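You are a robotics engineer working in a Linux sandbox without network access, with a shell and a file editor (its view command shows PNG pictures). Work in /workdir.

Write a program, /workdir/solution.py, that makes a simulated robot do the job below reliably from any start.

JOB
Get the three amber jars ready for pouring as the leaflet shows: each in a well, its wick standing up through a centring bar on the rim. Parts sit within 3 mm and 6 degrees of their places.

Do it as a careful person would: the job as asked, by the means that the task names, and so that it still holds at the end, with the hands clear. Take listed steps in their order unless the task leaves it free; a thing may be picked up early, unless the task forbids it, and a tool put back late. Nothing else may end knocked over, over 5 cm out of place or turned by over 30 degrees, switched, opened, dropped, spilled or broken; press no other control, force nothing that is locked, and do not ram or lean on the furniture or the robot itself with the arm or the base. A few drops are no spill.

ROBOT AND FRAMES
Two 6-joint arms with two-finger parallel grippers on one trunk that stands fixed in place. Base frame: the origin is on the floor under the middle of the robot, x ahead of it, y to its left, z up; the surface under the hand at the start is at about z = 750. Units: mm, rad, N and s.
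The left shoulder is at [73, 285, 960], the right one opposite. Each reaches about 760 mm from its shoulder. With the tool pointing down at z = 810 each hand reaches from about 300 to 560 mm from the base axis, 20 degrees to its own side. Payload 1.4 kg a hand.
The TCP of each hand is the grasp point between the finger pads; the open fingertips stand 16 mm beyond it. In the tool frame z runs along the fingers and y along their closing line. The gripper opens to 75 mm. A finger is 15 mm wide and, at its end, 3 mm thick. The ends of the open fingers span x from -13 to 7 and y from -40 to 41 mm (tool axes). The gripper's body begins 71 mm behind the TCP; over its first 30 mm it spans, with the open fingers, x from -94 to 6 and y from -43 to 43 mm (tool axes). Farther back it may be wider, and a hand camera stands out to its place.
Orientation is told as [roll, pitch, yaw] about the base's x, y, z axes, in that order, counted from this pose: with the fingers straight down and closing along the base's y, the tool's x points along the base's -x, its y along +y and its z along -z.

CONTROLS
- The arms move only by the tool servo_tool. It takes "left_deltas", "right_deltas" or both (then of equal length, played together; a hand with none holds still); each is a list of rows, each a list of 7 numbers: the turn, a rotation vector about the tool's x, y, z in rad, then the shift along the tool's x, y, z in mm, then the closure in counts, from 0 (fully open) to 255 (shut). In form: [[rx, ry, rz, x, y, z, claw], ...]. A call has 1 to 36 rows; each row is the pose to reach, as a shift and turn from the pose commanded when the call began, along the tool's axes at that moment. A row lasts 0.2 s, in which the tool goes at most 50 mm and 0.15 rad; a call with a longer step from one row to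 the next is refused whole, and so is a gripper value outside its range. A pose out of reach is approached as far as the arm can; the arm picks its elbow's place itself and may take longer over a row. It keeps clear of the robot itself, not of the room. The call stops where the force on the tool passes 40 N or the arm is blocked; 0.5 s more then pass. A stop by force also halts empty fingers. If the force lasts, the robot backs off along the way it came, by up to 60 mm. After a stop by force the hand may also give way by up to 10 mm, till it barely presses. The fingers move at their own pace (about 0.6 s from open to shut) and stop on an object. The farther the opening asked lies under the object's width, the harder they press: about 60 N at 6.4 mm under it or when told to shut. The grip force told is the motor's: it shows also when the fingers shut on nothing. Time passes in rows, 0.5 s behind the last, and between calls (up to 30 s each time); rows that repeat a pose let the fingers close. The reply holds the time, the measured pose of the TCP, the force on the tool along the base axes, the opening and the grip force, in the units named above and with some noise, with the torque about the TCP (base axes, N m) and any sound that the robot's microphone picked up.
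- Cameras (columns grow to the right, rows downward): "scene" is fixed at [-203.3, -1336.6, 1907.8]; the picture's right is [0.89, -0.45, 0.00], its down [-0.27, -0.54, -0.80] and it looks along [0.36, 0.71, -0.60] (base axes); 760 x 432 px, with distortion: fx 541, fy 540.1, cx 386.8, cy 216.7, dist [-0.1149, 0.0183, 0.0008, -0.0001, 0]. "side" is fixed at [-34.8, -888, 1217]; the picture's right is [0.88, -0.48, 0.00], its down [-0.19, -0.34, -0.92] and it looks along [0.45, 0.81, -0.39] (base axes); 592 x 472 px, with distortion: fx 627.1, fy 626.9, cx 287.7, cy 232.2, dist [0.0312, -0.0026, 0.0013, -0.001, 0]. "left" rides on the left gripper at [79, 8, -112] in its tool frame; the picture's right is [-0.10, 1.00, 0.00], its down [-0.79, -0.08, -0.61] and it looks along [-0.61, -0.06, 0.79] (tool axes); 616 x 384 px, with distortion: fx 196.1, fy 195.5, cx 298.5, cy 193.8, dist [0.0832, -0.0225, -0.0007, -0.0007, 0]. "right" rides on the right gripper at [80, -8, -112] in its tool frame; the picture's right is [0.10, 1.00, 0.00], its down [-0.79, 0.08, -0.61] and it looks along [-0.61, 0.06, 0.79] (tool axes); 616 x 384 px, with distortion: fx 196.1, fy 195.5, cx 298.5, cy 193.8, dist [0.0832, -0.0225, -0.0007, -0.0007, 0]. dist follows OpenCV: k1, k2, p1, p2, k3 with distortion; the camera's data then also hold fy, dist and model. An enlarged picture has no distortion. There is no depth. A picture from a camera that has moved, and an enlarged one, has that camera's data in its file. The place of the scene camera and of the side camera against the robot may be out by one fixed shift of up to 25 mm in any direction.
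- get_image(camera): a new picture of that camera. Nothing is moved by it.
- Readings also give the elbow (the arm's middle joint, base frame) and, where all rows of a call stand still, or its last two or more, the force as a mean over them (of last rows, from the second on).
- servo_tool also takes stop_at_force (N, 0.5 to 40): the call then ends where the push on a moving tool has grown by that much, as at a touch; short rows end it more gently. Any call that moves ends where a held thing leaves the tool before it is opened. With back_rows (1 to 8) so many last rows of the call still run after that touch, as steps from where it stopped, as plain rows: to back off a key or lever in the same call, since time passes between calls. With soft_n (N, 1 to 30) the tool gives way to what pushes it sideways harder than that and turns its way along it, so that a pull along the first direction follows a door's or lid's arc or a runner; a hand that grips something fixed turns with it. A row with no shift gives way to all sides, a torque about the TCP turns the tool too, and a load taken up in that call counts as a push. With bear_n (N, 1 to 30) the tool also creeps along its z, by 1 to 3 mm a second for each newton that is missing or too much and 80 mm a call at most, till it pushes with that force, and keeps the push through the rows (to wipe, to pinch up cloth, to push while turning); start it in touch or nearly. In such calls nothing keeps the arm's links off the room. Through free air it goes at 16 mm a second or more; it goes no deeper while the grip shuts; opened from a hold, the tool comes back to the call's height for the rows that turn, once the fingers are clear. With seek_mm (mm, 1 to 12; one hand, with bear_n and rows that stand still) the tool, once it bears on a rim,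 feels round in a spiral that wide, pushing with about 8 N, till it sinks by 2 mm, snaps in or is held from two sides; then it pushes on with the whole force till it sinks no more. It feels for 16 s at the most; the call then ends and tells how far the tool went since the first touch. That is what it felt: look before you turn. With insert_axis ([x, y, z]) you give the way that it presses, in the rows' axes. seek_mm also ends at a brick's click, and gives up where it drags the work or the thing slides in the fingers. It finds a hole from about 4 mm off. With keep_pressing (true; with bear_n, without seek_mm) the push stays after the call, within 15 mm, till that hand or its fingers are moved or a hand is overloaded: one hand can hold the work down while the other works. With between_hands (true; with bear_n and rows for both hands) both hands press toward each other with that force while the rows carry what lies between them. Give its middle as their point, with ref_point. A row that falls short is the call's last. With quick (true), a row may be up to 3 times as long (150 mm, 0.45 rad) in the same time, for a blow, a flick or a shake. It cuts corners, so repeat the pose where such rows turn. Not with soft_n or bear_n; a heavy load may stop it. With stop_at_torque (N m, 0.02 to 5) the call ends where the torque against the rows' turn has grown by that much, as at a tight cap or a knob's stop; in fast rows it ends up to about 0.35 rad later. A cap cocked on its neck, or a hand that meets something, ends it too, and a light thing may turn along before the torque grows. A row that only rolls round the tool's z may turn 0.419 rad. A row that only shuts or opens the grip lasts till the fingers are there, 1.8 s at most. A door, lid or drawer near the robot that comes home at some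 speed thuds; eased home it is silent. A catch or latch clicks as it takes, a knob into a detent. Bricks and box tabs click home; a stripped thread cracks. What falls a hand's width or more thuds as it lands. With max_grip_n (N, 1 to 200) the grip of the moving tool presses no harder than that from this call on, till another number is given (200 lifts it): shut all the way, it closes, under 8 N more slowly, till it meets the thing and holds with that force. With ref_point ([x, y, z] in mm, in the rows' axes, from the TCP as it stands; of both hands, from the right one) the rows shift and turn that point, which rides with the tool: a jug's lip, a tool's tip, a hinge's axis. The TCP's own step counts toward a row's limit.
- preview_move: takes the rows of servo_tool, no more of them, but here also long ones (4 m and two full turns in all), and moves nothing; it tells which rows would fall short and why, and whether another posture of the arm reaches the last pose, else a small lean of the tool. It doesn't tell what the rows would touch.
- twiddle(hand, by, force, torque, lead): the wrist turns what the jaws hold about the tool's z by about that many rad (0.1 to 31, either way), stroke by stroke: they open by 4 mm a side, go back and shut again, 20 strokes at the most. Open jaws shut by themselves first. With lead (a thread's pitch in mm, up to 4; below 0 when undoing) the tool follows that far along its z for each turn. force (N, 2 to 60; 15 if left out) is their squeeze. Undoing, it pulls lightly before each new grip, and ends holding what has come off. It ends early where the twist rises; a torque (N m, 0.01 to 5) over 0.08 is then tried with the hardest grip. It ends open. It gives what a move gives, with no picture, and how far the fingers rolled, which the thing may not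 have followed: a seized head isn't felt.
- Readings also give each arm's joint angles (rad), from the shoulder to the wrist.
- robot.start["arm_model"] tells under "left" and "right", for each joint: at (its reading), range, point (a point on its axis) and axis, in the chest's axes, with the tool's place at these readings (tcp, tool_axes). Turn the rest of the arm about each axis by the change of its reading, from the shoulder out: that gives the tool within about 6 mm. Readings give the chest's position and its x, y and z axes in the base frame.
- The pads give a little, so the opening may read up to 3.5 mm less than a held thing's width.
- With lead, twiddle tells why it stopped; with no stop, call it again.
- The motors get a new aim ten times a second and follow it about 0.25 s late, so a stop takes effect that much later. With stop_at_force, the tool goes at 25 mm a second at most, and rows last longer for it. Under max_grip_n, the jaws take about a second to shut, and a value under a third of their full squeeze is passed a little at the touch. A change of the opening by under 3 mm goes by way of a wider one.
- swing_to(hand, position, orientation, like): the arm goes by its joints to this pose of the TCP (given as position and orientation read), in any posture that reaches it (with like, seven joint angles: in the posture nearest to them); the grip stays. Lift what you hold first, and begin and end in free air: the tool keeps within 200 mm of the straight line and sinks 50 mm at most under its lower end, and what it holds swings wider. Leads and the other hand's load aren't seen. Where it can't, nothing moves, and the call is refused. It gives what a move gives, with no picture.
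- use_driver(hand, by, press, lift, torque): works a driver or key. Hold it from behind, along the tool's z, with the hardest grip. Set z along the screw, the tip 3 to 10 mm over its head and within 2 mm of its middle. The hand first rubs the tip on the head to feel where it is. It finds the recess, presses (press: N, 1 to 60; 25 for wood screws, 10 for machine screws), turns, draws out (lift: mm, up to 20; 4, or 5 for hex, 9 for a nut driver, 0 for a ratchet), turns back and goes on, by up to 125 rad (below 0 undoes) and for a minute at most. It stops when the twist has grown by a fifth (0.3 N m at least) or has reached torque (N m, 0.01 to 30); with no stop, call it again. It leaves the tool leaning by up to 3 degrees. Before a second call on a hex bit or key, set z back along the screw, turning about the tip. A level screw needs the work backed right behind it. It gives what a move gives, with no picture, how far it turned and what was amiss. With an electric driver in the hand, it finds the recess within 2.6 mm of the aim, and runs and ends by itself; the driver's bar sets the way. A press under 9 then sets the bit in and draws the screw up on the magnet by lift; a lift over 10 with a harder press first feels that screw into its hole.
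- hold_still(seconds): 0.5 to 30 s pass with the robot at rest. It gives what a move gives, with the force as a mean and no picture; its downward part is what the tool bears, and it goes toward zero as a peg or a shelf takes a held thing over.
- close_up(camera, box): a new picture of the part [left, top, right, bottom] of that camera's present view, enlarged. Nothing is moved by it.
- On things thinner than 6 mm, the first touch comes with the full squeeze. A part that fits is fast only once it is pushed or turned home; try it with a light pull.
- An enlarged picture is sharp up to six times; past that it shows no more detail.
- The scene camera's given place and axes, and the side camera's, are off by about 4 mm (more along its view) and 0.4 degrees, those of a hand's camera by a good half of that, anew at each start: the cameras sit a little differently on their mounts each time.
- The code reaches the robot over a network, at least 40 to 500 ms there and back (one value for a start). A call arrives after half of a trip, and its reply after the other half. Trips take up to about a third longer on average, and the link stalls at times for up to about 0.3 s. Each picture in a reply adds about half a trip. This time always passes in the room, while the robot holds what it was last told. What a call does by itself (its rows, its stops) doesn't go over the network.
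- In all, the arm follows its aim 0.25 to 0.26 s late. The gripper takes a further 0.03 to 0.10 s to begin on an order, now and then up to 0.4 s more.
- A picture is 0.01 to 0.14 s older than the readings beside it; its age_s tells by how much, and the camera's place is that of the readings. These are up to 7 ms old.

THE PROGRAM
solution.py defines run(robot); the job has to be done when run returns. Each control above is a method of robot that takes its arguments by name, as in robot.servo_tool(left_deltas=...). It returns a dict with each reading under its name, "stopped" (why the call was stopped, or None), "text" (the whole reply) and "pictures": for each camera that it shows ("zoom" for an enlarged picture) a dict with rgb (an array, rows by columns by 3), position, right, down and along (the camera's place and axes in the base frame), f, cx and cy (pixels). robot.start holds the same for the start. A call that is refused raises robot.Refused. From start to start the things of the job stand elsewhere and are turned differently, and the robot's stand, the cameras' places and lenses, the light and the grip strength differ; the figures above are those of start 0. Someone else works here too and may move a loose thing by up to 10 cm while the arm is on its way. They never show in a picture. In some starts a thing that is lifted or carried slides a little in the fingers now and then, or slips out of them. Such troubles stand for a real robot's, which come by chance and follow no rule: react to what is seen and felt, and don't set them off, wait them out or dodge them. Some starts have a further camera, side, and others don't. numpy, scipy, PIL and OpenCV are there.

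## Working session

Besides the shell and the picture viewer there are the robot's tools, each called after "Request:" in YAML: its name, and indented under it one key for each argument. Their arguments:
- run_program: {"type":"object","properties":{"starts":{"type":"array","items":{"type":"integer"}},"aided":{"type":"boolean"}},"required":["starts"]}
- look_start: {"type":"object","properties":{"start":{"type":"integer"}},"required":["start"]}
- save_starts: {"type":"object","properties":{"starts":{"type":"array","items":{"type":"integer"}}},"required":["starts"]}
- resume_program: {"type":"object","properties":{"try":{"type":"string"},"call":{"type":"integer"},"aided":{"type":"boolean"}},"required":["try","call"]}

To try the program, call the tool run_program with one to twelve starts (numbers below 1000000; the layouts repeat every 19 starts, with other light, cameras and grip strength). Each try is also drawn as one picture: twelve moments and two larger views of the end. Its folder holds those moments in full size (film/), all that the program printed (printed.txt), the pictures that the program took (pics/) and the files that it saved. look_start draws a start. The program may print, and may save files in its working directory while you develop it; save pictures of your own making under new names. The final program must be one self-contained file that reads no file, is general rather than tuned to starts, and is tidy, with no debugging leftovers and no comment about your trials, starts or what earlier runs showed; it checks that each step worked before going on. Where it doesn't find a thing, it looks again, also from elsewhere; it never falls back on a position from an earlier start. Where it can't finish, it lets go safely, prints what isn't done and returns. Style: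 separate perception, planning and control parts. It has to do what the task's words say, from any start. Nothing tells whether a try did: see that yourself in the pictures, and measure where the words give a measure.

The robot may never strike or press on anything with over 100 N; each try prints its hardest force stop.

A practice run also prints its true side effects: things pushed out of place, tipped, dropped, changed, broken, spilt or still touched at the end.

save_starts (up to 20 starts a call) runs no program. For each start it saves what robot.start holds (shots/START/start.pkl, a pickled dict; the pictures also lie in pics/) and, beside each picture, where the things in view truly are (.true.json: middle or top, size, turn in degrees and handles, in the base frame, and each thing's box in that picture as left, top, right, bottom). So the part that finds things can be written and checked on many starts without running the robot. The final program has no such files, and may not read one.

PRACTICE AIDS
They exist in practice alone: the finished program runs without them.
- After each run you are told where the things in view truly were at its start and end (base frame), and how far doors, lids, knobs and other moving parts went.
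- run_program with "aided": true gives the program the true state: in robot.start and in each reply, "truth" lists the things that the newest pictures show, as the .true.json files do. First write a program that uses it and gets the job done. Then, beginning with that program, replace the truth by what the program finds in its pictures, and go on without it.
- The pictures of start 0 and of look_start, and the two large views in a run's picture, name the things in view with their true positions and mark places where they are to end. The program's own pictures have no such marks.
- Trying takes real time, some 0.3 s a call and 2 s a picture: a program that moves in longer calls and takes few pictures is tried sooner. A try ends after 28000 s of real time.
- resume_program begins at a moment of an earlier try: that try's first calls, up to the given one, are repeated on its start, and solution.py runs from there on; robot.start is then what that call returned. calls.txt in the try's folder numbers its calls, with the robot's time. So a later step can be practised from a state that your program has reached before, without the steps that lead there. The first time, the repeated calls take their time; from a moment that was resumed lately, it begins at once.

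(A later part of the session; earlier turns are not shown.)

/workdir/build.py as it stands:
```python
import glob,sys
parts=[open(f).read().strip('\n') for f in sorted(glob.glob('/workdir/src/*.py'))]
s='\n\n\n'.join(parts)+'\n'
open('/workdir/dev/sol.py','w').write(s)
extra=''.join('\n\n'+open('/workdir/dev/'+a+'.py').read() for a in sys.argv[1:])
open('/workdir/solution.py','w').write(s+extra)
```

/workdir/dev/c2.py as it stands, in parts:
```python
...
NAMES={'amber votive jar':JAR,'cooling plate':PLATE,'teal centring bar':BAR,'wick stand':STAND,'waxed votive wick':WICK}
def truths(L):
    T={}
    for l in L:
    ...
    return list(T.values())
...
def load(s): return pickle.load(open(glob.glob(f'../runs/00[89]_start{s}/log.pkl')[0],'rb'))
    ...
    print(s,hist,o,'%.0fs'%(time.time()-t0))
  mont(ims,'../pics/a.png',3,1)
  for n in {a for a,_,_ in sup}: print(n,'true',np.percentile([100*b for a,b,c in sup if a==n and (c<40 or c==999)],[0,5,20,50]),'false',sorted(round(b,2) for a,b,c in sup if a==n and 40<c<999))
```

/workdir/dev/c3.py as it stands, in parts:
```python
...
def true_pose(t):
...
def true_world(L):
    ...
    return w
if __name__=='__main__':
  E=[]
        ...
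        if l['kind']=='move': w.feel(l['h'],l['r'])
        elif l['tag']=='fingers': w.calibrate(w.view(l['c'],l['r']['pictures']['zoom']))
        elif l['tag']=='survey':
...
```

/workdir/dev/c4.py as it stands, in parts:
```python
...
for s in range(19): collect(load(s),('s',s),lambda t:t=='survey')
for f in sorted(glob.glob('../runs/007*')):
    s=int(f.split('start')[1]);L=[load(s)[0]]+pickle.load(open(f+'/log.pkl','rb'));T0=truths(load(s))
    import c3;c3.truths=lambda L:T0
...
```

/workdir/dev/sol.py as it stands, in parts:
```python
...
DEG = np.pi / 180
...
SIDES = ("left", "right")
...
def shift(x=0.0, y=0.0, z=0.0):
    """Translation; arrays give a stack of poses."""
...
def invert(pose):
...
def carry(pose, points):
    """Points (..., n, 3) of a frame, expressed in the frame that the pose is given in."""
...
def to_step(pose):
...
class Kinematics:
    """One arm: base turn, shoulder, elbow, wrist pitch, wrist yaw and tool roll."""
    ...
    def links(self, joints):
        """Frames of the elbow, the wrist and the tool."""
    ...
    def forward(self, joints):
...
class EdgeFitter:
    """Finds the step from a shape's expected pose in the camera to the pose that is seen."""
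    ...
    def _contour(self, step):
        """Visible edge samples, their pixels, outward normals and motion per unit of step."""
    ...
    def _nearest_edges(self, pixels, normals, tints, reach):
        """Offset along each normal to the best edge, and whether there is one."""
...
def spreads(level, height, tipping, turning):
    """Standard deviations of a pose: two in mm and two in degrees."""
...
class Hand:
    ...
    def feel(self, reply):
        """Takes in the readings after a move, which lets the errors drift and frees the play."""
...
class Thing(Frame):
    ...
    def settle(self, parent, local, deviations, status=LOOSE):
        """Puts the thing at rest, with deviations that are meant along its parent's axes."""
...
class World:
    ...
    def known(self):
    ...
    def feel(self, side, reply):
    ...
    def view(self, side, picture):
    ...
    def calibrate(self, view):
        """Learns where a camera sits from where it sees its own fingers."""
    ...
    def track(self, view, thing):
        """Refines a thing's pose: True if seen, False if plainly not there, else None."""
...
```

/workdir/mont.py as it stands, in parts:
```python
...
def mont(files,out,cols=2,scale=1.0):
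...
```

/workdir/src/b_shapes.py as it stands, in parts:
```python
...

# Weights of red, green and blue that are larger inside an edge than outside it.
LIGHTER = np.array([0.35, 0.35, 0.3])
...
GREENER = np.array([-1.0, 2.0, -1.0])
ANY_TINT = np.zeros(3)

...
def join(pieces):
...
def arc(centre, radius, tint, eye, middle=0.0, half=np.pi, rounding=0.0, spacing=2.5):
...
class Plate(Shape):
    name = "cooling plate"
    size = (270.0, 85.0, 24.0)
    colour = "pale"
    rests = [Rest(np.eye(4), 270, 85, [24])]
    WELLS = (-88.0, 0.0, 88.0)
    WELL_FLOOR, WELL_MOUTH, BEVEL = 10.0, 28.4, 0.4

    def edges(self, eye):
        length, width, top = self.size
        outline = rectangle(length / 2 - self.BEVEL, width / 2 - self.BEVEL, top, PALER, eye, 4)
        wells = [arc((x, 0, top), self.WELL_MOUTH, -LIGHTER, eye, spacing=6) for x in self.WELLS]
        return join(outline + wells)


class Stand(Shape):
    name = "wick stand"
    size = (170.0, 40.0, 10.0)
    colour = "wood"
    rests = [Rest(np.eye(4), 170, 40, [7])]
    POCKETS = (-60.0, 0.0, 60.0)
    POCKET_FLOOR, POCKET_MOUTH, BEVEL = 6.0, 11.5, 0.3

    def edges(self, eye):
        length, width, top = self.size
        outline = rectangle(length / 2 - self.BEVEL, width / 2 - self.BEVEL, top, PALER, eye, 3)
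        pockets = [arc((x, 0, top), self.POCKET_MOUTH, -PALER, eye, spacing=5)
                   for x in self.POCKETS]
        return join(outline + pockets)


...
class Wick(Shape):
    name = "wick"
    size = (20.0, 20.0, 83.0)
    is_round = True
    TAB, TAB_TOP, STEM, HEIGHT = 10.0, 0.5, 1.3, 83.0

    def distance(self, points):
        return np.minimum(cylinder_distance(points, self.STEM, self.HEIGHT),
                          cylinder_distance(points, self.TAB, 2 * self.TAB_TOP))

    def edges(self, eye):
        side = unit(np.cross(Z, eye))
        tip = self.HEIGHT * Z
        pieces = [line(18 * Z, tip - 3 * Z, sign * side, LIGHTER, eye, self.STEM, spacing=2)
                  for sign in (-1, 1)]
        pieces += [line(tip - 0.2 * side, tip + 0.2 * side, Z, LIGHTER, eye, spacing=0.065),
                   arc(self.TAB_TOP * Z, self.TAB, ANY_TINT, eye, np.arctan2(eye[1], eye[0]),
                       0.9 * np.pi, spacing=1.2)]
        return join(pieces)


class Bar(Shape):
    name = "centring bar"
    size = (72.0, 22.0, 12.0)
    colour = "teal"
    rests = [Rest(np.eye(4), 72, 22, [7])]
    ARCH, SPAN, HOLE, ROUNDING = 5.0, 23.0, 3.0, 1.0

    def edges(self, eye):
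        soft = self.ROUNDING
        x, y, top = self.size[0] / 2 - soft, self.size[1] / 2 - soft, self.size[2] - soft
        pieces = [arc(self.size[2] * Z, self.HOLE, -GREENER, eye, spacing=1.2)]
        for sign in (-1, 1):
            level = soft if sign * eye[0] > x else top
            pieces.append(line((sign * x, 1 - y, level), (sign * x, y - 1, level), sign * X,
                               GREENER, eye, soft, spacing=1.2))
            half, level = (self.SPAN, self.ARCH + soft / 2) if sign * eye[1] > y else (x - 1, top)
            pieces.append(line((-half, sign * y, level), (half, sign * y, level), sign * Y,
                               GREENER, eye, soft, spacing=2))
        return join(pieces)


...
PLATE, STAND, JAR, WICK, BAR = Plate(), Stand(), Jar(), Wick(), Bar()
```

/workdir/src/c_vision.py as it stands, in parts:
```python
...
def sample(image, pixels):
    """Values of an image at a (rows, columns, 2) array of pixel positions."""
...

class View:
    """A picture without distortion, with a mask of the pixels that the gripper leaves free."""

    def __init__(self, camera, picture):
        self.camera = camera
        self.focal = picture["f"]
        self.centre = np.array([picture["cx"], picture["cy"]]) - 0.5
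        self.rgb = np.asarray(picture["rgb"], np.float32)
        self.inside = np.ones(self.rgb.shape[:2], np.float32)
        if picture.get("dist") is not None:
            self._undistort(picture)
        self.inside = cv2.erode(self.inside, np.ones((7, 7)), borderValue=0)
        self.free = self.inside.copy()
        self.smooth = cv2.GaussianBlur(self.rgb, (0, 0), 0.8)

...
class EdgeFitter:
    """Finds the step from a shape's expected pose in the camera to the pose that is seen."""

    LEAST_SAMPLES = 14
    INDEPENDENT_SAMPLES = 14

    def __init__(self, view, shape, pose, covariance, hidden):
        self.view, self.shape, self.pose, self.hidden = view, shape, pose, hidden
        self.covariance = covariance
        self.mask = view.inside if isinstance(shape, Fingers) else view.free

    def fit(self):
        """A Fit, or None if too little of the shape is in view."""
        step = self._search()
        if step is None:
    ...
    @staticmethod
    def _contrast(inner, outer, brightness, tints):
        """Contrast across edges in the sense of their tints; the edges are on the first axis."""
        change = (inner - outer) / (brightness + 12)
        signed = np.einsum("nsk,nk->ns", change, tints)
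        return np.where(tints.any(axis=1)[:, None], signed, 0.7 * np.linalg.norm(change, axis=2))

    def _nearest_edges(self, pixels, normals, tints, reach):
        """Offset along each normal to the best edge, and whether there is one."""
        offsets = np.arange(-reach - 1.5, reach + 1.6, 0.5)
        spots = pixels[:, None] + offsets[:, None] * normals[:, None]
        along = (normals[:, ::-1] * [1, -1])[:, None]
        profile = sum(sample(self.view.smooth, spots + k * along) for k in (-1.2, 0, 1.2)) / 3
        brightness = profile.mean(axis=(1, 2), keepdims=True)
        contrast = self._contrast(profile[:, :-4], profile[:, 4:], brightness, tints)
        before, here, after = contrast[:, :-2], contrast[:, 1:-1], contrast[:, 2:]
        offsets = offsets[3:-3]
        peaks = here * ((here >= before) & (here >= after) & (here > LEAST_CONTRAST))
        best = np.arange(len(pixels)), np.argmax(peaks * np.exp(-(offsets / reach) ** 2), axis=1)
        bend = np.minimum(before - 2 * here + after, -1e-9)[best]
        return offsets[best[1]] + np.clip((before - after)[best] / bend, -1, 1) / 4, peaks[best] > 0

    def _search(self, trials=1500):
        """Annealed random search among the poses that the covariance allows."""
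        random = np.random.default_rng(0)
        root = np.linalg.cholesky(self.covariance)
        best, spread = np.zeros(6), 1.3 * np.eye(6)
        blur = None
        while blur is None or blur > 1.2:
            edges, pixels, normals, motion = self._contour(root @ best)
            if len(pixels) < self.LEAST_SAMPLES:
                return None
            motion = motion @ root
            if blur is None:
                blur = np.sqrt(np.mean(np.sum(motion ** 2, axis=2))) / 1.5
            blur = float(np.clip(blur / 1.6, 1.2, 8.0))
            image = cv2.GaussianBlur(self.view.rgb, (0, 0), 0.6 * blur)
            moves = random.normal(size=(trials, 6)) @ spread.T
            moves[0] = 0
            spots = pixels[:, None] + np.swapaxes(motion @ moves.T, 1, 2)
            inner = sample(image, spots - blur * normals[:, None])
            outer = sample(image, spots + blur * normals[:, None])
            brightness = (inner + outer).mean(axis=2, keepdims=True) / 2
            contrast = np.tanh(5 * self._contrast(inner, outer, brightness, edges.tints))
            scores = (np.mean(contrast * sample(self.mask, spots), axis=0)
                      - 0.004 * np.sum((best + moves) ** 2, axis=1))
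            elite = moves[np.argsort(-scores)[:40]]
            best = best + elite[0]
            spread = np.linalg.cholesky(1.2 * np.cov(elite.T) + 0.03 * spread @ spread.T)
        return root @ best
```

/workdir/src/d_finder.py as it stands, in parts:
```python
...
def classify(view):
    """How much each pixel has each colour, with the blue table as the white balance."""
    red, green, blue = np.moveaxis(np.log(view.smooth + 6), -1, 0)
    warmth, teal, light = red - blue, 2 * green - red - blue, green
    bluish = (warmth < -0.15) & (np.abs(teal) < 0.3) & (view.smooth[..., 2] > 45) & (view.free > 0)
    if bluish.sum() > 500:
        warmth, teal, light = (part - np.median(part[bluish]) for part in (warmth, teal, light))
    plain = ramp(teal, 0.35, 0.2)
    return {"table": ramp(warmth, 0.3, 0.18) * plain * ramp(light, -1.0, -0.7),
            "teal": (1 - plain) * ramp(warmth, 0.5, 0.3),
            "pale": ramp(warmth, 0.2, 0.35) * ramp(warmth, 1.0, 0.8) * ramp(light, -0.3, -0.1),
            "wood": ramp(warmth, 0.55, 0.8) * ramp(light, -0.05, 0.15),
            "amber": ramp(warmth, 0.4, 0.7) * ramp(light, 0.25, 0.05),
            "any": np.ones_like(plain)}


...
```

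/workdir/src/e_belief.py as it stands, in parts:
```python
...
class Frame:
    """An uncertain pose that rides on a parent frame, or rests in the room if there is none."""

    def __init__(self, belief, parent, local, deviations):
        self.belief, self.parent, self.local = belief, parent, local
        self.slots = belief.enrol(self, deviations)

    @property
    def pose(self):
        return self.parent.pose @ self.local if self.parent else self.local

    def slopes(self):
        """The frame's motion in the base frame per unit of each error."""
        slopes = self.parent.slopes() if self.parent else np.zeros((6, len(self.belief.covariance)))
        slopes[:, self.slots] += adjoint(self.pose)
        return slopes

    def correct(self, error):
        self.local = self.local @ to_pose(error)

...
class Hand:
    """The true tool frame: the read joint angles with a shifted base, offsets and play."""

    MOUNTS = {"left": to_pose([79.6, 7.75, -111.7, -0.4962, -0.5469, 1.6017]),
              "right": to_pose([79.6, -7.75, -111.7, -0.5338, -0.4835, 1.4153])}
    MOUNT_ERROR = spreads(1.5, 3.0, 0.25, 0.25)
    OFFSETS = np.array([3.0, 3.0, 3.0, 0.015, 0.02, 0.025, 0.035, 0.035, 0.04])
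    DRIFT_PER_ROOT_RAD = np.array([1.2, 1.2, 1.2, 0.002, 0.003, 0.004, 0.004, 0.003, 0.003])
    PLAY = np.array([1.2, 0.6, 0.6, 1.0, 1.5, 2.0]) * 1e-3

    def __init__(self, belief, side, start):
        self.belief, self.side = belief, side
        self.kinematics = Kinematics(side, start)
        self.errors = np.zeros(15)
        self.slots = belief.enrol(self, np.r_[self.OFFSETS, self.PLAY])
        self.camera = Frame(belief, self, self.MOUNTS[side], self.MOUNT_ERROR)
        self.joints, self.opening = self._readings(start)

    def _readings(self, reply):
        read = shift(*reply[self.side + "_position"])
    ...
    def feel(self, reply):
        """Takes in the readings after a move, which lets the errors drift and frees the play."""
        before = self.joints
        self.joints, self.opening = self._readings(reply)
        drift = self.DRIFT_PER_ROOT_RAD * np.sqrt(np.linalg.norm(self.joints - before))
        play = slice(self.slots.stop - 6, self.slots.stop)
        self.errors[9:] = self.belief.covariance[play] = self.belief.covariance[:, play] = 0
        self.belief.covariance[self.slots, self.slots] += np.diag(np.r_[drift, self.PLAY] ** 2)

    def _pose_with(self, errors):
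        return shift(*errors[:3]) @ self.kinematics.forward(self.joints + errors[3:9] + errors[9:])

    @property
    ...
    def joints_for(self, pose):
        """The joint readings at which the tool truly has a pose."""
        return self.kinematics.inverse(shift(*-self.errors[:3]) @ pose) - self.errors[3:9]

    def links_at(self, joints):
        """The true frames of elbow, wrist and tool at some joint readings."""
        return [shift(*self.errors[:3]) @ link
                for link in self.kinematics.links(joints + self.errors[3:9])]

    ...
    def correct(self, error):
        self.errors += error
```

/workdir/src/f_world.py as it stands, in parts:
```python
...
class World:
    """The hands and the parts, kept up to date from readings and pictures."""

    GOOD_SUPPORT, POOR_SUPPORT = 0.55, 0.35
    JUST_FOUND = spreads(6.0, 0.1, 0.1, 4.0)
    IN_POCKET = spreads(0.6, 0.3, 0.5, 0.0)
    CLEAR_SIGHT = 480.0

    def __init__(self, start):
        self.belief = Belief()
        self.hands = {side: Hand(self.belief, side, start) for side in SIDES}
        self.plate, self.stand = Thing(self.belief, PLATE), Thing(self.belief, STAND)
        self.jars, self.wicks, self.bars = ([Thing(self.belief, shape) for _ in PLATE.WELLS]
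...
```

```bash
cd /workdir/dev && cat > c5.py <<'E'
from c3 import *
from scipy.optimize import least_squares
np.set_printoptions(precision=2)
D=pickle.load(open('armposes.pkl','rb'));st=load(0)[0]['r']
def model(k,x,q,sag):
    el,wr,tl=k.links(q);c=carry(tl,np.array([[-44,0,-110.]]))[0];r=lambda p:np.hypot(*(p[:2]-k.base[:2]))
    dq=np.array([0,sag[0]*(r(c)-20),sag[1]*(r(c)-r(el[:3,3])),sag[2]*(r(c)-r(wr[:3,3])),0,0])*1e-5
    return shift(*x[:3])@k.forward(q+x[3:9]*1e-3+dq)
S=np.array([30,30,30,20,20,20,50,40,50.]);N=np.diag(spreads(.6,.4,.1,.1)**2)
def fitall(sag,keys):
    X=[];R=[];cost=0
    for s in keys:
      for h in SIDES:
        k=Kinematics(h,st);obs=[o for kk in 'sg' for o in D.get((kk,s),[]) if o[0]==h];W=[invert(np.linalg.cholesky(o[4]+N)) for o in obs]
        raw=lambda x:[to_step(invert(model(k,x,o[2],sag))@o[3]) for o in obs]
        f=least_squares(lambda x:np.r_[np.concatenate([w@r for w,r in zip(W,raw(x))]),x/S],np.zeros(9));X.append(f.x);R+=raw(f.x);cost+=f.cost
    return np.array(X),np.array(R)*[1,1,1,57,57,57],cost
for sag in([0,0,0],[2,0,0],[0,3,0],[0,0,5],[2,2,2]):
    X,R,c=fitall(sag,[0,2,3,7,10,14]);print(sag,round(c),R.std(0))
X,R,c=fitall([0,0,0],range(19));print(R.std(0));print(X.mean(0),X.std(0))
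for h,Xh in zip(SIDES,(X[::2],X[1::2])):
    A=np.c_[Xh[:,3:],np.ones(19)];co=np.linalg.lstsq(A,Xh[:,:3],rcond=None)[0];print(h,'\n',co.T,(Xh[:,:3]-A@co).std(0))
    k=Kinematics(h,st)
    for q0 in([0,.14,1.58,1.42,np.pi/2,0],[0,0,np.pi/2,np.pi/2,np.pi/2,0],[0,.3,1.8,1.04,np.pi/2,0]):
        e=np.array([x[:3]+(k.forward(q0+x[3:]*1e-3)-k.forward(q0))[:3,3] for x in Xh]);print(q0[1],e.mean(0),e.std(0))
print(np.corrcoef(X[:,3:].T))
E
python c5.py
```

```text
[0, 0, 0] 395 [0.69 0.85 1.04 0.34 0.28 0.18]
[2, 0, 0] 379 [0.66 0.86 1.09 0.34 0.26 0.18]
[0, 3, 0] 401 [0.7  0.85 1.11 0.34 0.28 0.18]
[0, 0, 5] 386 [0.69 0.85 1.02 0.34 0.27 0.18]
[2, 2, 2] 382 [0.66 0.86 1.12 0.34 0.26 0.18]
[0.69 0.76 1.07 0.3  0.27 0.2 ]
[-0.96 -0.31  0.95 -0.97  3.57 -2.37  5.13  0.36 -0.58] [10.51  1.98  2.46  6.86  7.89  8.39 38.97 20.64 41.56]
left 
 [[ 0.14 -0.01  0.22  0.24 -0.05 -0.   -1.57]
 [ 0.3   0.02 -0.08  0.02 -0.16  0.04 -0.09]
 [ 0.    0.39  0.27 -0.05  0.02 -0.    0.46]] [0.5  0.58 0.39]
0.14 [-1.53  0.98  1.82] [0.62 1.02 0.71]
0 [-1.31  1.04  2.19] [0.7  1.22 0.79]
0.3 [-2.13  0.94  1.5 ] [0.81 0.9  0.7 ]
right 
 [[ 0.11  0.04  0.27  0.23 -0.03 -0.   -1.22]
 [-0.31 -0.05 -0.01  0.    0.14 -0.03 -0.38]
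 [-0.04  0.32  0.17 -0.03  0.    0.01  0.18]] [0.68 0.58 0.48]
0.14 [-1.35  0.03  0.31] [0.97 0.86 0.83]
0 [-1.46  0.18  0.21] [1.17 0.99 1.05]
0.3 [-1.05 -0.08  0.37] [1.11 0.81 0.72]
[[ 1.    0.14  0.03  0.33  0.87  0.31]
 [ 0.14  1.   -0.31  0.11  0.31  0.05]
 [ 0.03 -0.31  1.    0.59 -0.04  0.08]
 [ 0.33  0.11  0.59  1.    0.22  0.03]
 [ 0.87  0.31 -0.04  0.22  1.    0.34]
 [ 0.31  0.05  0.08  0.03  0.34  1.  ]]
```

```bash
cd /workdir && python - <<'E'
p='src/e_belief.py';s=open(p).read()
s=s.replace('''    """The true tool frame: the read joint angles with a shifted base, offsets and play."""
''','''    """The true tool frame: the read joint angles with a shifted base, offsets and play.

    An arm is set up so that its offsets leave the TCP in place in the home posture.
    """
''')
s=s.replace('''    OFFSETS = np.array([3.0, 3.0, 3.0, 0.015, 0.02, 0.025, 0.035, 0.035, 0.04])
    DRIFT_PER_ROOT_RAD = np.array([1.2, 1.2, 1.2, 0.002, 0.003, 0.004, 0.004, 0.003, 0.003])
    PLAY = np.array([1.2, 0.6, 0.6, 1.0, 1.5, 2.0]) * 1e-3
''','''    HOME = np.array([0.0, 0.14, 1.58, 1.42, np.pi / 2, 0.0])
    OFFSETS = np.array([2.5, 2.5, 2.5, 0.009, 0.01, 0.01, 0.04, 0.025, 0.045])
    DRIFT_PER_ROOT_RAD = np.array([0.6, 0.6, 0.8, 0.001, 0.001, 0.001, 0.002, 0.002, 0.002])
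    PLAY = np.array([1.5, 1.0, 1.0, 3.0, 3.0, 3.0]) * 1e-3
''')
s=s.replace('''    def _pose_with(self, errors):
        return shift(*errors[:3]) @ self.kinematics.forward(self.joints + errors[3:9] + errors[9:])
''','''    def _base(self, errors):
        read, bent = self.kinematics.forward([self.HOME, self.HOME + errors[3:9]])
        return shift(*errors[:3] + (read - bent)[:3, 3])

    def _pose_with(self, errors):
        return self._base(errors) @ self.kinematics.forward(self.joints + errors[3:9] + errors[9:])
''')
s=s.replace("shift(*-self.errors[:3]) @ pose)","invert(self._base(self.errors)) @ pose)")
s=s.replace("[shift(*self.errors[:3]) @ link","[self._base(self.errors) @ link")
s=s.replace('''    @property
    def pose(self):
        return self._pose_with(self.errors)

''','')
s=s.replace('''        self.joints, self.opening = self._readings(start)
''','''        self.joints, self.opening = self._readings(start)
        self.pose = self._pose_with(self.errors)
''')
s=s.replace('''np.diag(np.r_[drift, self.PLAY] ** 2)
''','''np.diag(np.r_[drift, self.PLAY] ** 2)
        self.pose = self._pose_with(self.errors)
''')
s=s.replace('''        self.errors += error
''','''        self.errors += error
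        self.pose = self._pose_with(self.errors)
''')
open(p,'w').write(s)
E
python build.py; cd dev; python c2.py | sed 's/np.float64//g'
```

```text
0 37778888  p[-2,-4] s[-2,-4] j[-1,-2] j[-1,-3] j[-3,-5] b[0,-3] b[-1,-3] b[0,-17] 9s
1 57888888  p[4,3] s[6,3] j[4,5] j[3,4] j[3,6] b[11,1] b[6,2] b[5,2] 9s
2 46778888  p[12,-3] s[16,-4] j[7,0] j[7,-4] j[11,-1] b[19,-4] b[16,-6] b[11,-6] 10s
3 36888888  p[-10,-8] s[-13,-8] j[-10,-10] j[-4,-7] j[-6,-6] b[-13,-9] b[-13,-10] b[-10,-7] 9s
4 56888888  p[-1,-6] s[-1,-6] j[0,-5] j[0,-6] j[0,-5] b[1,-6] b[0,-7] b[0,-8] 9s
5 56888888  p[3,16] s[7,17] j[-1,20] j[3,20] j[-1,14] b[10,16] b[8,17] b[5,15] 8s
6 57888888  p[15,7] s[22,9] j[10,9] j[8,5] j[5,5] b[25,5] b[23,1] b[20,10] 7s
7 37888888  p[-2,0] s[-2,0] j[0,0] j[-1,1] j[-2,0] b[-2,-1] b[-1,0] b[-1,-1] 9s
8 67888888  p[2,5] s[5,6] j[1,7] j[1,4] j[1,5] b[17,4] b[1,6] b[5,3] 9s
9 47888888  p[-14,-10] s[-21,-11] j[-5,-8] j[-10,-14] j[-13,-15] b[-22,-9] b[-19,-7] b[-15,-7] 8s
10 47888888  p[-8,-3] s[-9,-3] j[-6,-3] j[-5,-2] j[-7,-2] b[-9,-3] b[-9,-3] b[-8,-3] 9s
11 56888888  p[-1,-1] s[-2,0] j[0,0] j[0,1] j[0,-1] b[0,-2] b[0,-1] b[-1,-1] 10s
12 23667888  p[5,-8] s[6,-8] j[8,-7] j[7,-5] j[6,-6] b[6,-9] b[6,-9] b[13,-15] 12s
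13 25777888  p[2,-3] s[1,-2] j[3,-2] j[3,-2] j[3,-3] b[0,-2] b[4,-4] b[3,-2] 12s
14 34777777  p[21,5] s[32,4] j[18,10] j[5,5] j[12,-2] b[41,2] b[25,6] 13s
15 45557888  p[2,-1] s[2,0] j[2,-1] j[1,-2] j[3,0] b[3,-1] b[5,-2] b[4,-2] 14s
16 55668888  p[-8,-1] s[-10,1] j[1,3] j[-1,1] j[-4,1] b[-15,1] b[-15,0] b[-14,3] 9s
17 45667788  p[8,1] s[10,3] j[6,3] j[5,5] j[9,3] b[11,4] b[13,1] b[11,0] 11s
18 48888888  p[13,4] s[18,4] j[13,7] j[8,6] j[8,1] b[19,0] b[20,-1] b[20,3] 8s
wick stand true [58.  82.5 94.8 98.3] false [(0.11), (0.31), (0.36), (0.39), (0.47), (0.77), (0.95), (0.98), (1.0)]
jar true [ 0.  75.  90.6 96.9] false [(0.12), (0.12), (0.13), (0.14), (0.16), (0.16), (0.17), (0.19), (0.21), (0.22), (0.22), (0.23), (0.24), (0.27), (0.9), (0.94), (0.98)]
centring bar true [ 0.  44.  60.8 75.5] false [(0.43), (0.46), (0.5), (0.64), (0.64), (0.65), (0.69), (0.72), (0.79), (0.88)]
cooling plate true [ 5.3 66.8 80.2 86.9] false [(0.82), (0.87)]
```

```bash
cd /workdir && python - <<'E'
p='src/c_vision.py';s=open(p).read()
s=s.replace('''        root = np.linalg.cholesky(self.covariance)
''','''        limit = np.diag([1, 1, 1, 0, 0, 0]) / self.WIDEST_SEARCH ** 2
        root = np.linalg.cholesky(invert(invert(self.covariance) + limit))
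''').replace('''    INDEPENDENT_SAMPLES = 14
''','''    INDEPENDENT_SAMPLES = 14
    WIDEST_SEARCH = 14.0
''')
open(p,'w').write(s)
p='src/f_world.py';s=open(p).read()
s=s.replace("JUST_FOUND = spreads(6.0, 0.1, 0.1, 4.0)","JUST_FOUND = spreads(100.0, 0.1, 0.1, 8.0)")
open(p,'w').write(s)
E
python build.py; cd dev; python c2.py | sed 's/np.float64//g'
```

```text
0 37778888  p[2,-2] s[2,-2] j[3,0] j[3,-1] j[1,-3] b[5,-1] b[3,0] b[5,-15] 11s
1 57888888  p[3,1] s[3,1] j[4,2] j[4,2] j[5,3] b[10,-2] b[5,0] b[3,1] 10s
2 46778888  p[3,0] s[4,0] j[2,2] j[1,1] j[3,2] b[6,1] b[4,0] b[3,-1] 12s
3 36888888  p[-1,-2] s[0,-1] j[1,-2] j[1,0] j[0,0] b[1,-1] b[0,-1] b[0,-2] 10s
4 56888888  p[-1,-3] s[0,-3] j[-2,-2] j[-1,-3] j[-3,-3] b[3,-3] b[-1,-4] b[-1,-7] 10s
5 56778888  p[3,-1] s[4,-1] j[4,1] j[5,0] j[3,-1] b[5,-2] b[5,-2] b[4,-2] 9s
6 57888888  p[2,1] s[3,1] j[3,1] j[2,1] j[1,2] b[4,1] b[3,-15] b[3,1] 7s
7 37888888  p[2,1] s[3,1] j[4,2] j[2,2] j[2,2] b[3,0] b[3,0] b[3,1] 9s
8 67888888  p[3,1] s[3,0] j[3,2] j[3,1] j[4,2] b[14,-3] b[2,1] b[4,0] 8s
9 47888888  p[1,-4] s[0,-6] j[4,-3] j[3,-6] j[3,-6] b[0,-5] b[1,-4] b[2,-4] 9s
10 47888888  p[1,-3] s[1,-2] j[1,0] j[0,0] j[0,-1] b[3,-4] b[1,-3] b[1,-3] 9s
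11 56888888  p[0,-8] s[-2,-9] j[2,-7] j[2,-6] j[1,-9] b[-1,-10] b[-1,-8] b[0,-7] 9s
12 34667788  p[4,3] s[8,2] j[5,5] j[2,3] j[4,2] b[9,4] b[12,1] b[18,-5] 9s
13 25777888  p[2,-4] s[2,-4] j[4,-4] j[4,-3] j[3,-5] b[0,-4] b[4,-6] b[3,-5] 11s
14 34778888  p[6,1] s[10,2] j[6,4] j[10,4] j[3,0] b[17,1] b[15,1] b[13,-2] 10s
15 45557888  p[1,-1] s[2,0] j[1,0] j[0,-1] j[2,1] b[3,0] b[5,-1] b[5,-24] 13s
16 55668888  p[-4,1] s[-5,3] j[2,5] j[0,3] j[-1,2] b[-8,3] b[-7,3] b[-7,3] 8s
17 45667888  p[2,0] s[2,1] j[3,1] j[3,2] j[2,0] b[1,1] b[2,0] b[2,0] 9s
18 48888888  p[2,-1] s[3,-2] j[4,-1] j[3,-1] j[2,0] b[3,-2] b[2,-2] b[3,-2] 7s
wick stand true [79.9 90.5 96.  98.3] false [(0.35)]
cooling plate true [45.8 78.1 82.4 87.5] false [(0.86)]
centring bar true [38.2 50.  62.7 76.5] false []
jar true [56.8 78.5 90.7 97.6] false [(0.16), (0.17), (0.17), (0.18), (0.19), (0.21), (0.22), (0.22), (0.22), (0.23), (0.24), (0.24), (0.25), (0.27), (0.98), (0.99)]
```

```bash
cd /workdir/dev && cat > c6.py <<'E'
from c3 import *
import c3
np.set_printoptions(precision=2)
rec=[];of=EdgeFitter.fit
def fit(self):
    r=of(self)
    if r: 
        e,px,n,mo=self._contour(r.step)
        if len(px): off,ok=self._nearest_edges(px,n,e.tints,4.);rec.append((self.shape,self.view,r,e,px,n,off,ok,carry(self.pose,e.points)[:,2]/self.view.focal))
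    return r
EdgeFitter.fit=fit
def crop(r,size=300):
    sh,v,f,e,px,n,off,ok,mm=r;c=(px.min(0)+px.max(0))/2;k=size/(np.ptp(px,axis=0).max()*1.25+6)
    im=cv2.warpAffine(v.rgb.astype(np.uint8),np.array([[k,0,size/2-k*c[0]],[0,k,size/2-k*c[1]]]),(size,size),flags=cv2.INTER_CUBIC)
    for u,w,o in zip((px-c)*k+size/2,(px+off[:,None]*n-c)*k+size/2,ok):
        cv2.circle(im,(round(u[0]),round(u[1])),1,(255,0,255) if o else(255,0,0),-1)
        if o: cv2.circle(im,(round(w[0]),round(w[1])),0,(255,255,0),-1)
    cv2.putText(im,'%.2f'%f.support,(2,14),0,.5,(255,255,255));return im
if __name__=='__main__':
  for f in sorted(glob.glob('../runs/007*')):
    s=int(f.split('start')[1]);L=[load(s)[0]]+pickle.load(open(f+'/log.pkl','rb'));T0=truths(load(s));c3.truths=lambda L:T0
    w=true_world(L)
    for k,x in zip(w.wicks,STAND.POCKETS): k.settle(w.stand,shift(x,0,6),w.IN_POCKET)
    for l in load(s)[1:]+L[1:]:
        if l['kind']=='move': w.feel(l['h'],l['r'])
        elif l['tag']=='fingers': w.calibrate(w.view(l['c'],l['r']['pictures']['zoom']))
        elif l['c'] in SIDES and l['tag'][-4:] not in('shut','held'):
            v=w.view(l['c'],list(l['r']['pictures'].values())[0])
            T=[t for t in l['r']['truth'] if t['name'] in NAMES]
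            for t in w.known():
                if any(NAMES[u['name']] is t.shape and np.abs(true_pose(u)-t.pose)[:3,3].max()<2 for u in T): w.track(v,t)
  ims=[]
  for sh in(BAR,JAR,WICK,PLATE):
    R=[r for r in rec if r[0] is sh and r[1].focal>300 and r[8].mean()<.55];ims+=[crop(R[i*len(R)//6]) for i in range(6)]
  mont(ims,'../pics/a.png',6,1)
  for sh,key in((PLATE,lambda e:np.where(e.tints[:,0]<0,'well',np.where(abs(e.tangents[:,0])>.5,'long','end'))),(STAND,lambda e:np.where(e.tints[:,0]<0,'well',np.where(abs(e.tangents[:,0])>.5,'long','end'))),
    (JAR,lambda e:np.where(e.tints[:,0]<0,'mouth',np.where(abs(e.tangents[:,2])>.5,'side',np.where(e.points[:,2]>9,'top','foot')))),
    (WICK,lambda e:np.where(e.points[:,2]<3,'tab',np.where(abs(e.tangents[:,2])>.5,'stem','tip'))),
    (BAR,lambda e:np.where(e.tints[:,0]>0,'hole',np.char.add(np.where(abs(e.tangents[:,0])>.5,'long','end'),np.where(e.points[:,2]>9,'top','low'))))):
    for z in(0,1):
      R=[r for r in rec if r[0] is sh and (r[1].focal>300)==z and r[2].support>.5];K=np.concatenate([key(r[3]) for r in R]);o=np.concatenate([r[6]*r[8] for r in R]);ok=np.concatenate([r[7] for r in R])
      print(sh.name,z,len(R),' '.join('%s %.2f(%.2f,%d%%)'%(k,np.median(o[(K==k)&ok]),1.48*np.median(abs(o[(K==k)&ok]-np.median(o[(K==k)&ok]))),100*ok[K==k].mean()) for k in sorted(set(K))))
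E
python c6.py
```

```text
cooling plate 0 56 end 0.19(0.31,99%) long 0.14(0.22,100%) well -0.99(1.13,98%)
cooling plate 1 17 end 0.08(0.09,100%) long 0.01(0.04,100%) well -0.27(0.30,89%)
wick stand 0 46 end 0.08(0.27,100%) long 0.27(0.27,100%) well -0.50(0.77,99%)
wick stand 1 12 end -0.01(0.08,100%) long 0.08(0.08,100%) well -0.34(0.22,100%)
jar 0 132 foot -0.95(0.97,100%) mouth -0.04(0.63,97%) side -0.37(0.45,100%) top -0.35(0.54,99%)
jar 1 20 foot -0.06(0.18,100%) mouth 0.11(0.16,95%) side 0.10(0.09,100%) top 0.03(0.08,100%)
wick 0 77 stem 0.50(0.67,92%) tip 0.18(0.31,88%)
wick 1 23 stem -0.09(0.15,96%) tip -0.01(0.05,100%)
centring bar 0 100 endlow -1.61(1.51,95%) endtop -0.05(0.30,100%) hole -0.39(0.73,79%) longlow -1.60(1.13,100%) longtop -0.10(0.26,100%)
centring bar 1 25 endlow -0.06(0.12,96%) endtop -0.05(0.11,100%) hole -0.37(0.21,98%) longlow -0.20(0.37,100%) longtop -0.05(0.07,100%)
```

View /workdir/pics/a.png

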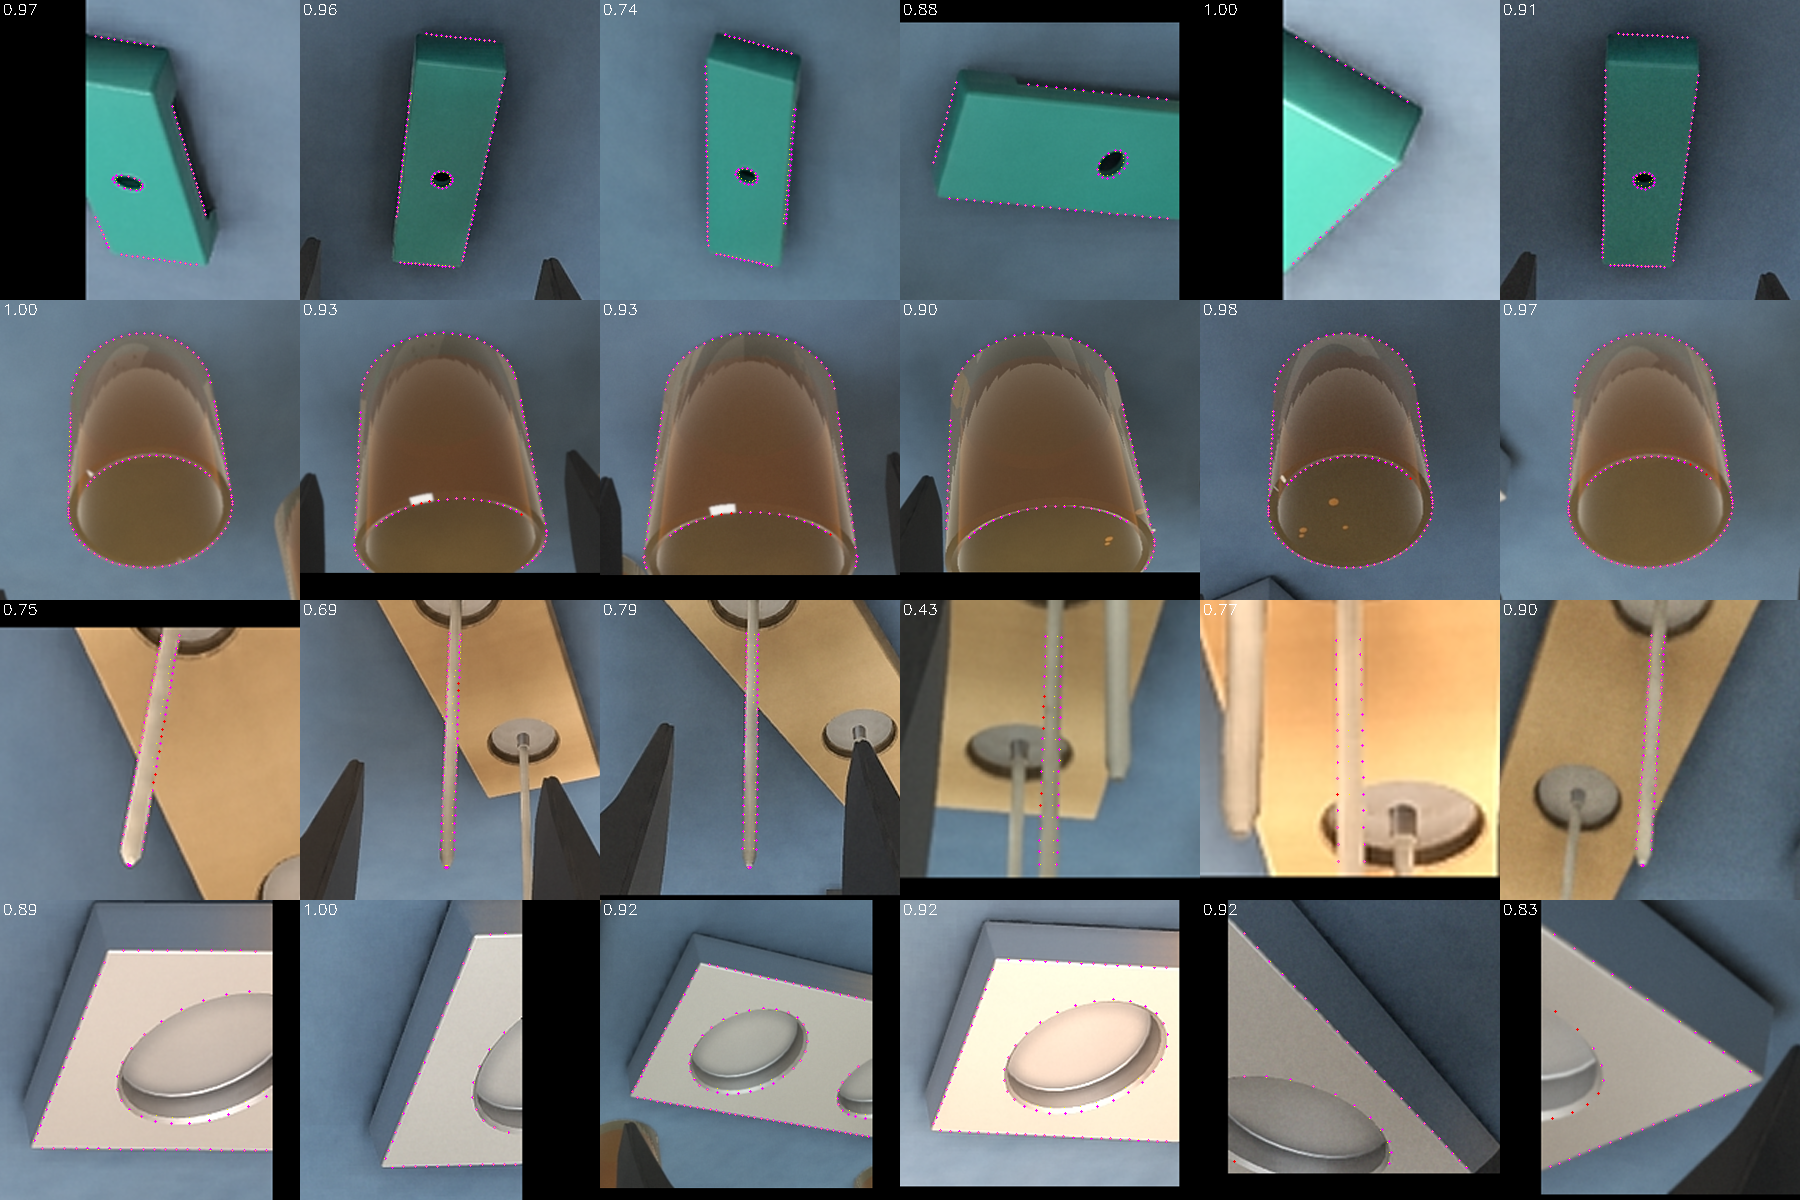

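```bash
cd /workdir && python - <<'E'
p='src/b_shapes.py';s=open(p).read()
a=s.index('# Weights of red');b=s.index('ANY_TINT =')
s=s[:a]+'''# Weights of lightness, warmth and greenness that are larger inside an edge than outside it.
LIGHTER, WARMER, GREENER = np.eye(3)
PALER = 0.7 * LIGHTER + 0.5 * WARMER
'''+s[b:]
s=s.replace("BEVEL = 10.0, 28.4, 0.4","BEVEL = 10.0, 28.2, 0.35")
s=s.replace('''        wells = [arc((x, 0, top), self.WELL_MOUTH, -LIGHTER, eye, spacing=6) for x in self.WELLS]
''','''        wells = [arc((x, 0, top), self.WELL_MOUTH, -LIGHTER, eye, np.arctan2(eye[1], eye[0] - x),
                     75 * DEG, spacing=4) for x in self.WELLS]
''')
s=s.replace("BEVEL = 6.0, 11.5, 0.3","BEVEL = 6.0, 11.15, 0.25")
s=s.replace("self.HOLE, -GREENER","self.HOLE, -LIGHTER").replace("5.0, 23.0, 3.0, 1.0","5.0, 23.0, 2.65, 1.0")
s=s.replace("sign * side, LIGHTER, eye, self.STEM","sign * side, ANY_TINT, eye, self.STEM").replace("Z, LIGHTER, eye, spacing=0.065","Z, ANY_TINT, eye, spacing=0.065").replace("10.0, 0.5, 1.3, 83.0","10.0, 0.5, 1.25, 83.0")
open(p,'w').write(s)
p='src/c_vision.py';s=open(p).read()
s=s.replace('''class View:''','''def features(rgb, blur):
    """Lightness, warmth and greenness of a smoothed picture."""
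    smooth = cv2.GaussianBlur(rgb, (0, 0), blur) + 12
    red, green, blue = np.moveaxis(np.log(smooth), -1, 0)
    return np.dstack([smooth.mean(axis=2), red - blue, 2 * green - red - blue])


class View:''')
s=s.replace("self.smooth = cv2.GaussianBlur(self.rgb, (0, 0), 0.8)","self.features = features(self.rgb, 0.8)")
s=s.replace('''    def _contrast(inner, outer, brightness, tints):''','''    def _contrast(inner, outer, lightness, tints):''')
s=s.replace('''        change = (inner - outer) / (brightness + 12)
''','''        change = inner - outer
        change[..., 0] /= lightness + 1
''')
s=s.replace('''        return np.where(tints.any(axis=1)[:, None], signed, 0.7 * np.linalg.norm(change, axis=2))''','''        unsigned = 0.6 * np.hypot(change[..., 0], change[..., 1])
        return np.where(tints.any(axis=1)[:, None], signed, unsigned)''')
s=s.replace("sample(self.view.smooth,","sample(self.view.features,")
s=s.replace('''        brightness = profile.mean(axis=(1, 2), keepdims=True)
        contrast = self._contrast(profile[:, :-4], profile[:, 4:], brightness, tints)''','''        lightness = profile[..., 0].mean(axis=1, keepdims=True)
        contrast = self._contrast(profile[:, :-4], profile[:, 4:], lightness, tints)''')
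s=s.replace("image = cv2.GaussianBlur(self.view.rgb, (0, 0), 0.6 * blur)","image = features(self.view.rgb, 0.6 * blur)")
s=s.replace('''            brightness = (inner + outer).mean(axis=2, keepdims=True) / 2
            contrast = np.tanh(5 * self._contrast(inner, outer, brightness, edges.tints))''','''            lightness = (inner + outer)[..., 0] / 2
            contrast = np.tanh(4 * self._contrast(inner, outer, lightness, edges.tints))''')
open(p,'w').write(s)
p='src/d_finder.py';s=open(p).read()
s=s.replace('''    red, green, blue = np.moveaxis(np.log(view.smooth + 6), -1, 0)
    warmth, teal, light = red - blue, 2 * green - red - blue, green
    bluish = (warmth < -0.15) & (np.abs(teal) < 0.3) & (view.smooth[..., 2] > 45) & (view.free > 0)
''','''    lightness, warmth, teal = np.moveaxis(view.features, -1, 0)
    light = np.log(lightness)
    bluish = (warmth < -0.13) & (np.abs(teal) < 0.3) & (lightness > 50) & (view.free > 0)
''')
open(p,'w').write(s)
E
python build.py; cd dev; python c6.py;  python c2.py | sed 's/np.float64//g'
```

```text
cooling plate 0 56 end 0.21(0.37,99%) long 0.17(0.25,100%) well -0.19(0.35,97%)
cooling plate 1 17 end 0.08(0.07,100%) long 0.00(0.05,100%) well -0.13(0.16,99%)
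wick stand 0 46 end 0.15(0.31,100%) long 0.56(0.44,100%) well -0.45(0.81,99%)
wick stand 1 12 end -0.06(0.10,100%) long 0.09(0.11,100%) well -0.05(0.18,100%)
jar 0 115 foot -0.97(1.20,100%) side -0.38(0.63,100%) top -0.77(1.09,98%)
jar 1 20 foot -0.07(0.21,100%) side 0.19(0.13,100%) top -0.06(0.17,95%)
wick 0 73 stem 0.34(0.70,99%) tip 0.25(0.60,95%)
wick 1 27 stem 0.05(0.09,99%) tip 0.01(0.04,100%)
centring bar 0 114 endlow -1.14(1.02,100%) endtop -0.07(0.54,98%) longlow 0.08(0.39,100%) longtop 0.11(0.46,98%)
centring bar 1 26 endlow -0.12(0.15,100%) endtop -0.10(0.18,100%) longlow -0.16(0.52,100%) longtop -0.03(0.16,100%)
0 46778888  p[1,1] s[2,2] j[3,2] j[2,1] j[0,0] b[3,5] b[2,0] b[1,3] 11s
1 67888888  p[-1,0] s[0,2] j[1,2] j[-1,2] j[1,3] b[1,1] b[1,1] b[1,0] 8s
2 46778888  p[2,2] s[3,3] j[1,2] j[1,2] j[3,3] b[4,5] b[4,2] b[2,1] 10s
3 35888888  p[1,0] s[2,1] j[2,0] j[1,3] j[1,1] b[2,3] b[-2,-2] b[1,-1] 9s
4 66888888  p[-5,-1] s[-5,-1] j[-3,0] j[-4,-1] j[-3,-1] b[-4,1] b[-4,-3] b[-5,-3] 9s
5 56778888  p[0,-1] s[1,-1] j[-1,1] j[4,1] j[0,-1] b[3,1] b[2,1] b[2,-3] 8s
6 57888888  p[0,2] s[1,3] j[3,1] j[1,1] j[0,2] b[2,3] b[1,1] b[0,3] 7s
7 47888888  p[-2,-1] s[-2,0] j[1,-1] j[-2,-1] j[-2,-1] b[-1,0] b[-2,0] b[-2,0] 8s
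8 67888888  p[1,1] s[2,2] j[1,-1] j[1,3] j[0,0] b[5,2] b[0,2] b[3,1] 8s
9 37888888  p[-1,-2] s[-3,-1] j[3,-6] j[3,-1] j[4,-4] b[-2,-1] b[-1,-1] b[0,-2] 8s
10 47888888  p[-1,0] s[-1,1] j[-1,2] j[-2,1] j[-2,1] b[1,0] b[-1,-1] b[-1,-2] 8s
11 56888888  p[-15,-7] s[-21,-7] j[-11,-7] j[-9,-4] j[-11,-9] b[-19,-6] b[-16,-4] b[-14,-5] 9s
12 34667888  p[2,0] s[5,0] j[8,0] j[2,0] j[3,-1] b[4,1] b[7,1] b[7,-1] 9s
13 15777888  p[-3,-2] s[-4,-1] j[-2,-2] j[3,-3] j[-1,-2] b[-9,1] b[-1,-2] b[-1,-2] 11s
14 24778888  p[-3,-1] s[-1,0] j[-2,0] j[0,-1] j[-3,-2] b[1,3] b[2,0] b[2,-1] 11s
15 35557888  p[-1,0] s[-1,1] j[2,0] j[0,-1] j[1,0] b[-1,2] b[2,2] b[2,0] 13s
16 44558888  p[-2,1] s[-3,3] j[4,5] j[3,3] j[1,2] b[-7,4] b[-7,4] b[-5,4] 12s
17 35667888  p[-2,1] s[-2,3] j[0,0] j[0,3] j[0,1] b[-3,3] b[-2,3] b[-1,3] 10s
18 48888888  p[4,0] s[6,1] j[7,4] j[1,1] j[2,-1] b[8,-2] b[8,-1] b[7,1] 7s
cooling plate true [ 71.9  95.   97.8 100. ] false [(1.0)]
centring bar true [31.6 75.  85.  96. ] false []
jar true [13.3 41.4 52.3 72. ] false [(0.19), (0.2), (0.2), (0.21), (0.28), (0.28), (0.3), (0.3), (0.32), (0.32), (0.34), (0.34), (0.35), (0.5), (0.52)]
wick stand true [85.1 88.7 94.4 97.7] false [(0.32), (0.4)]
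```

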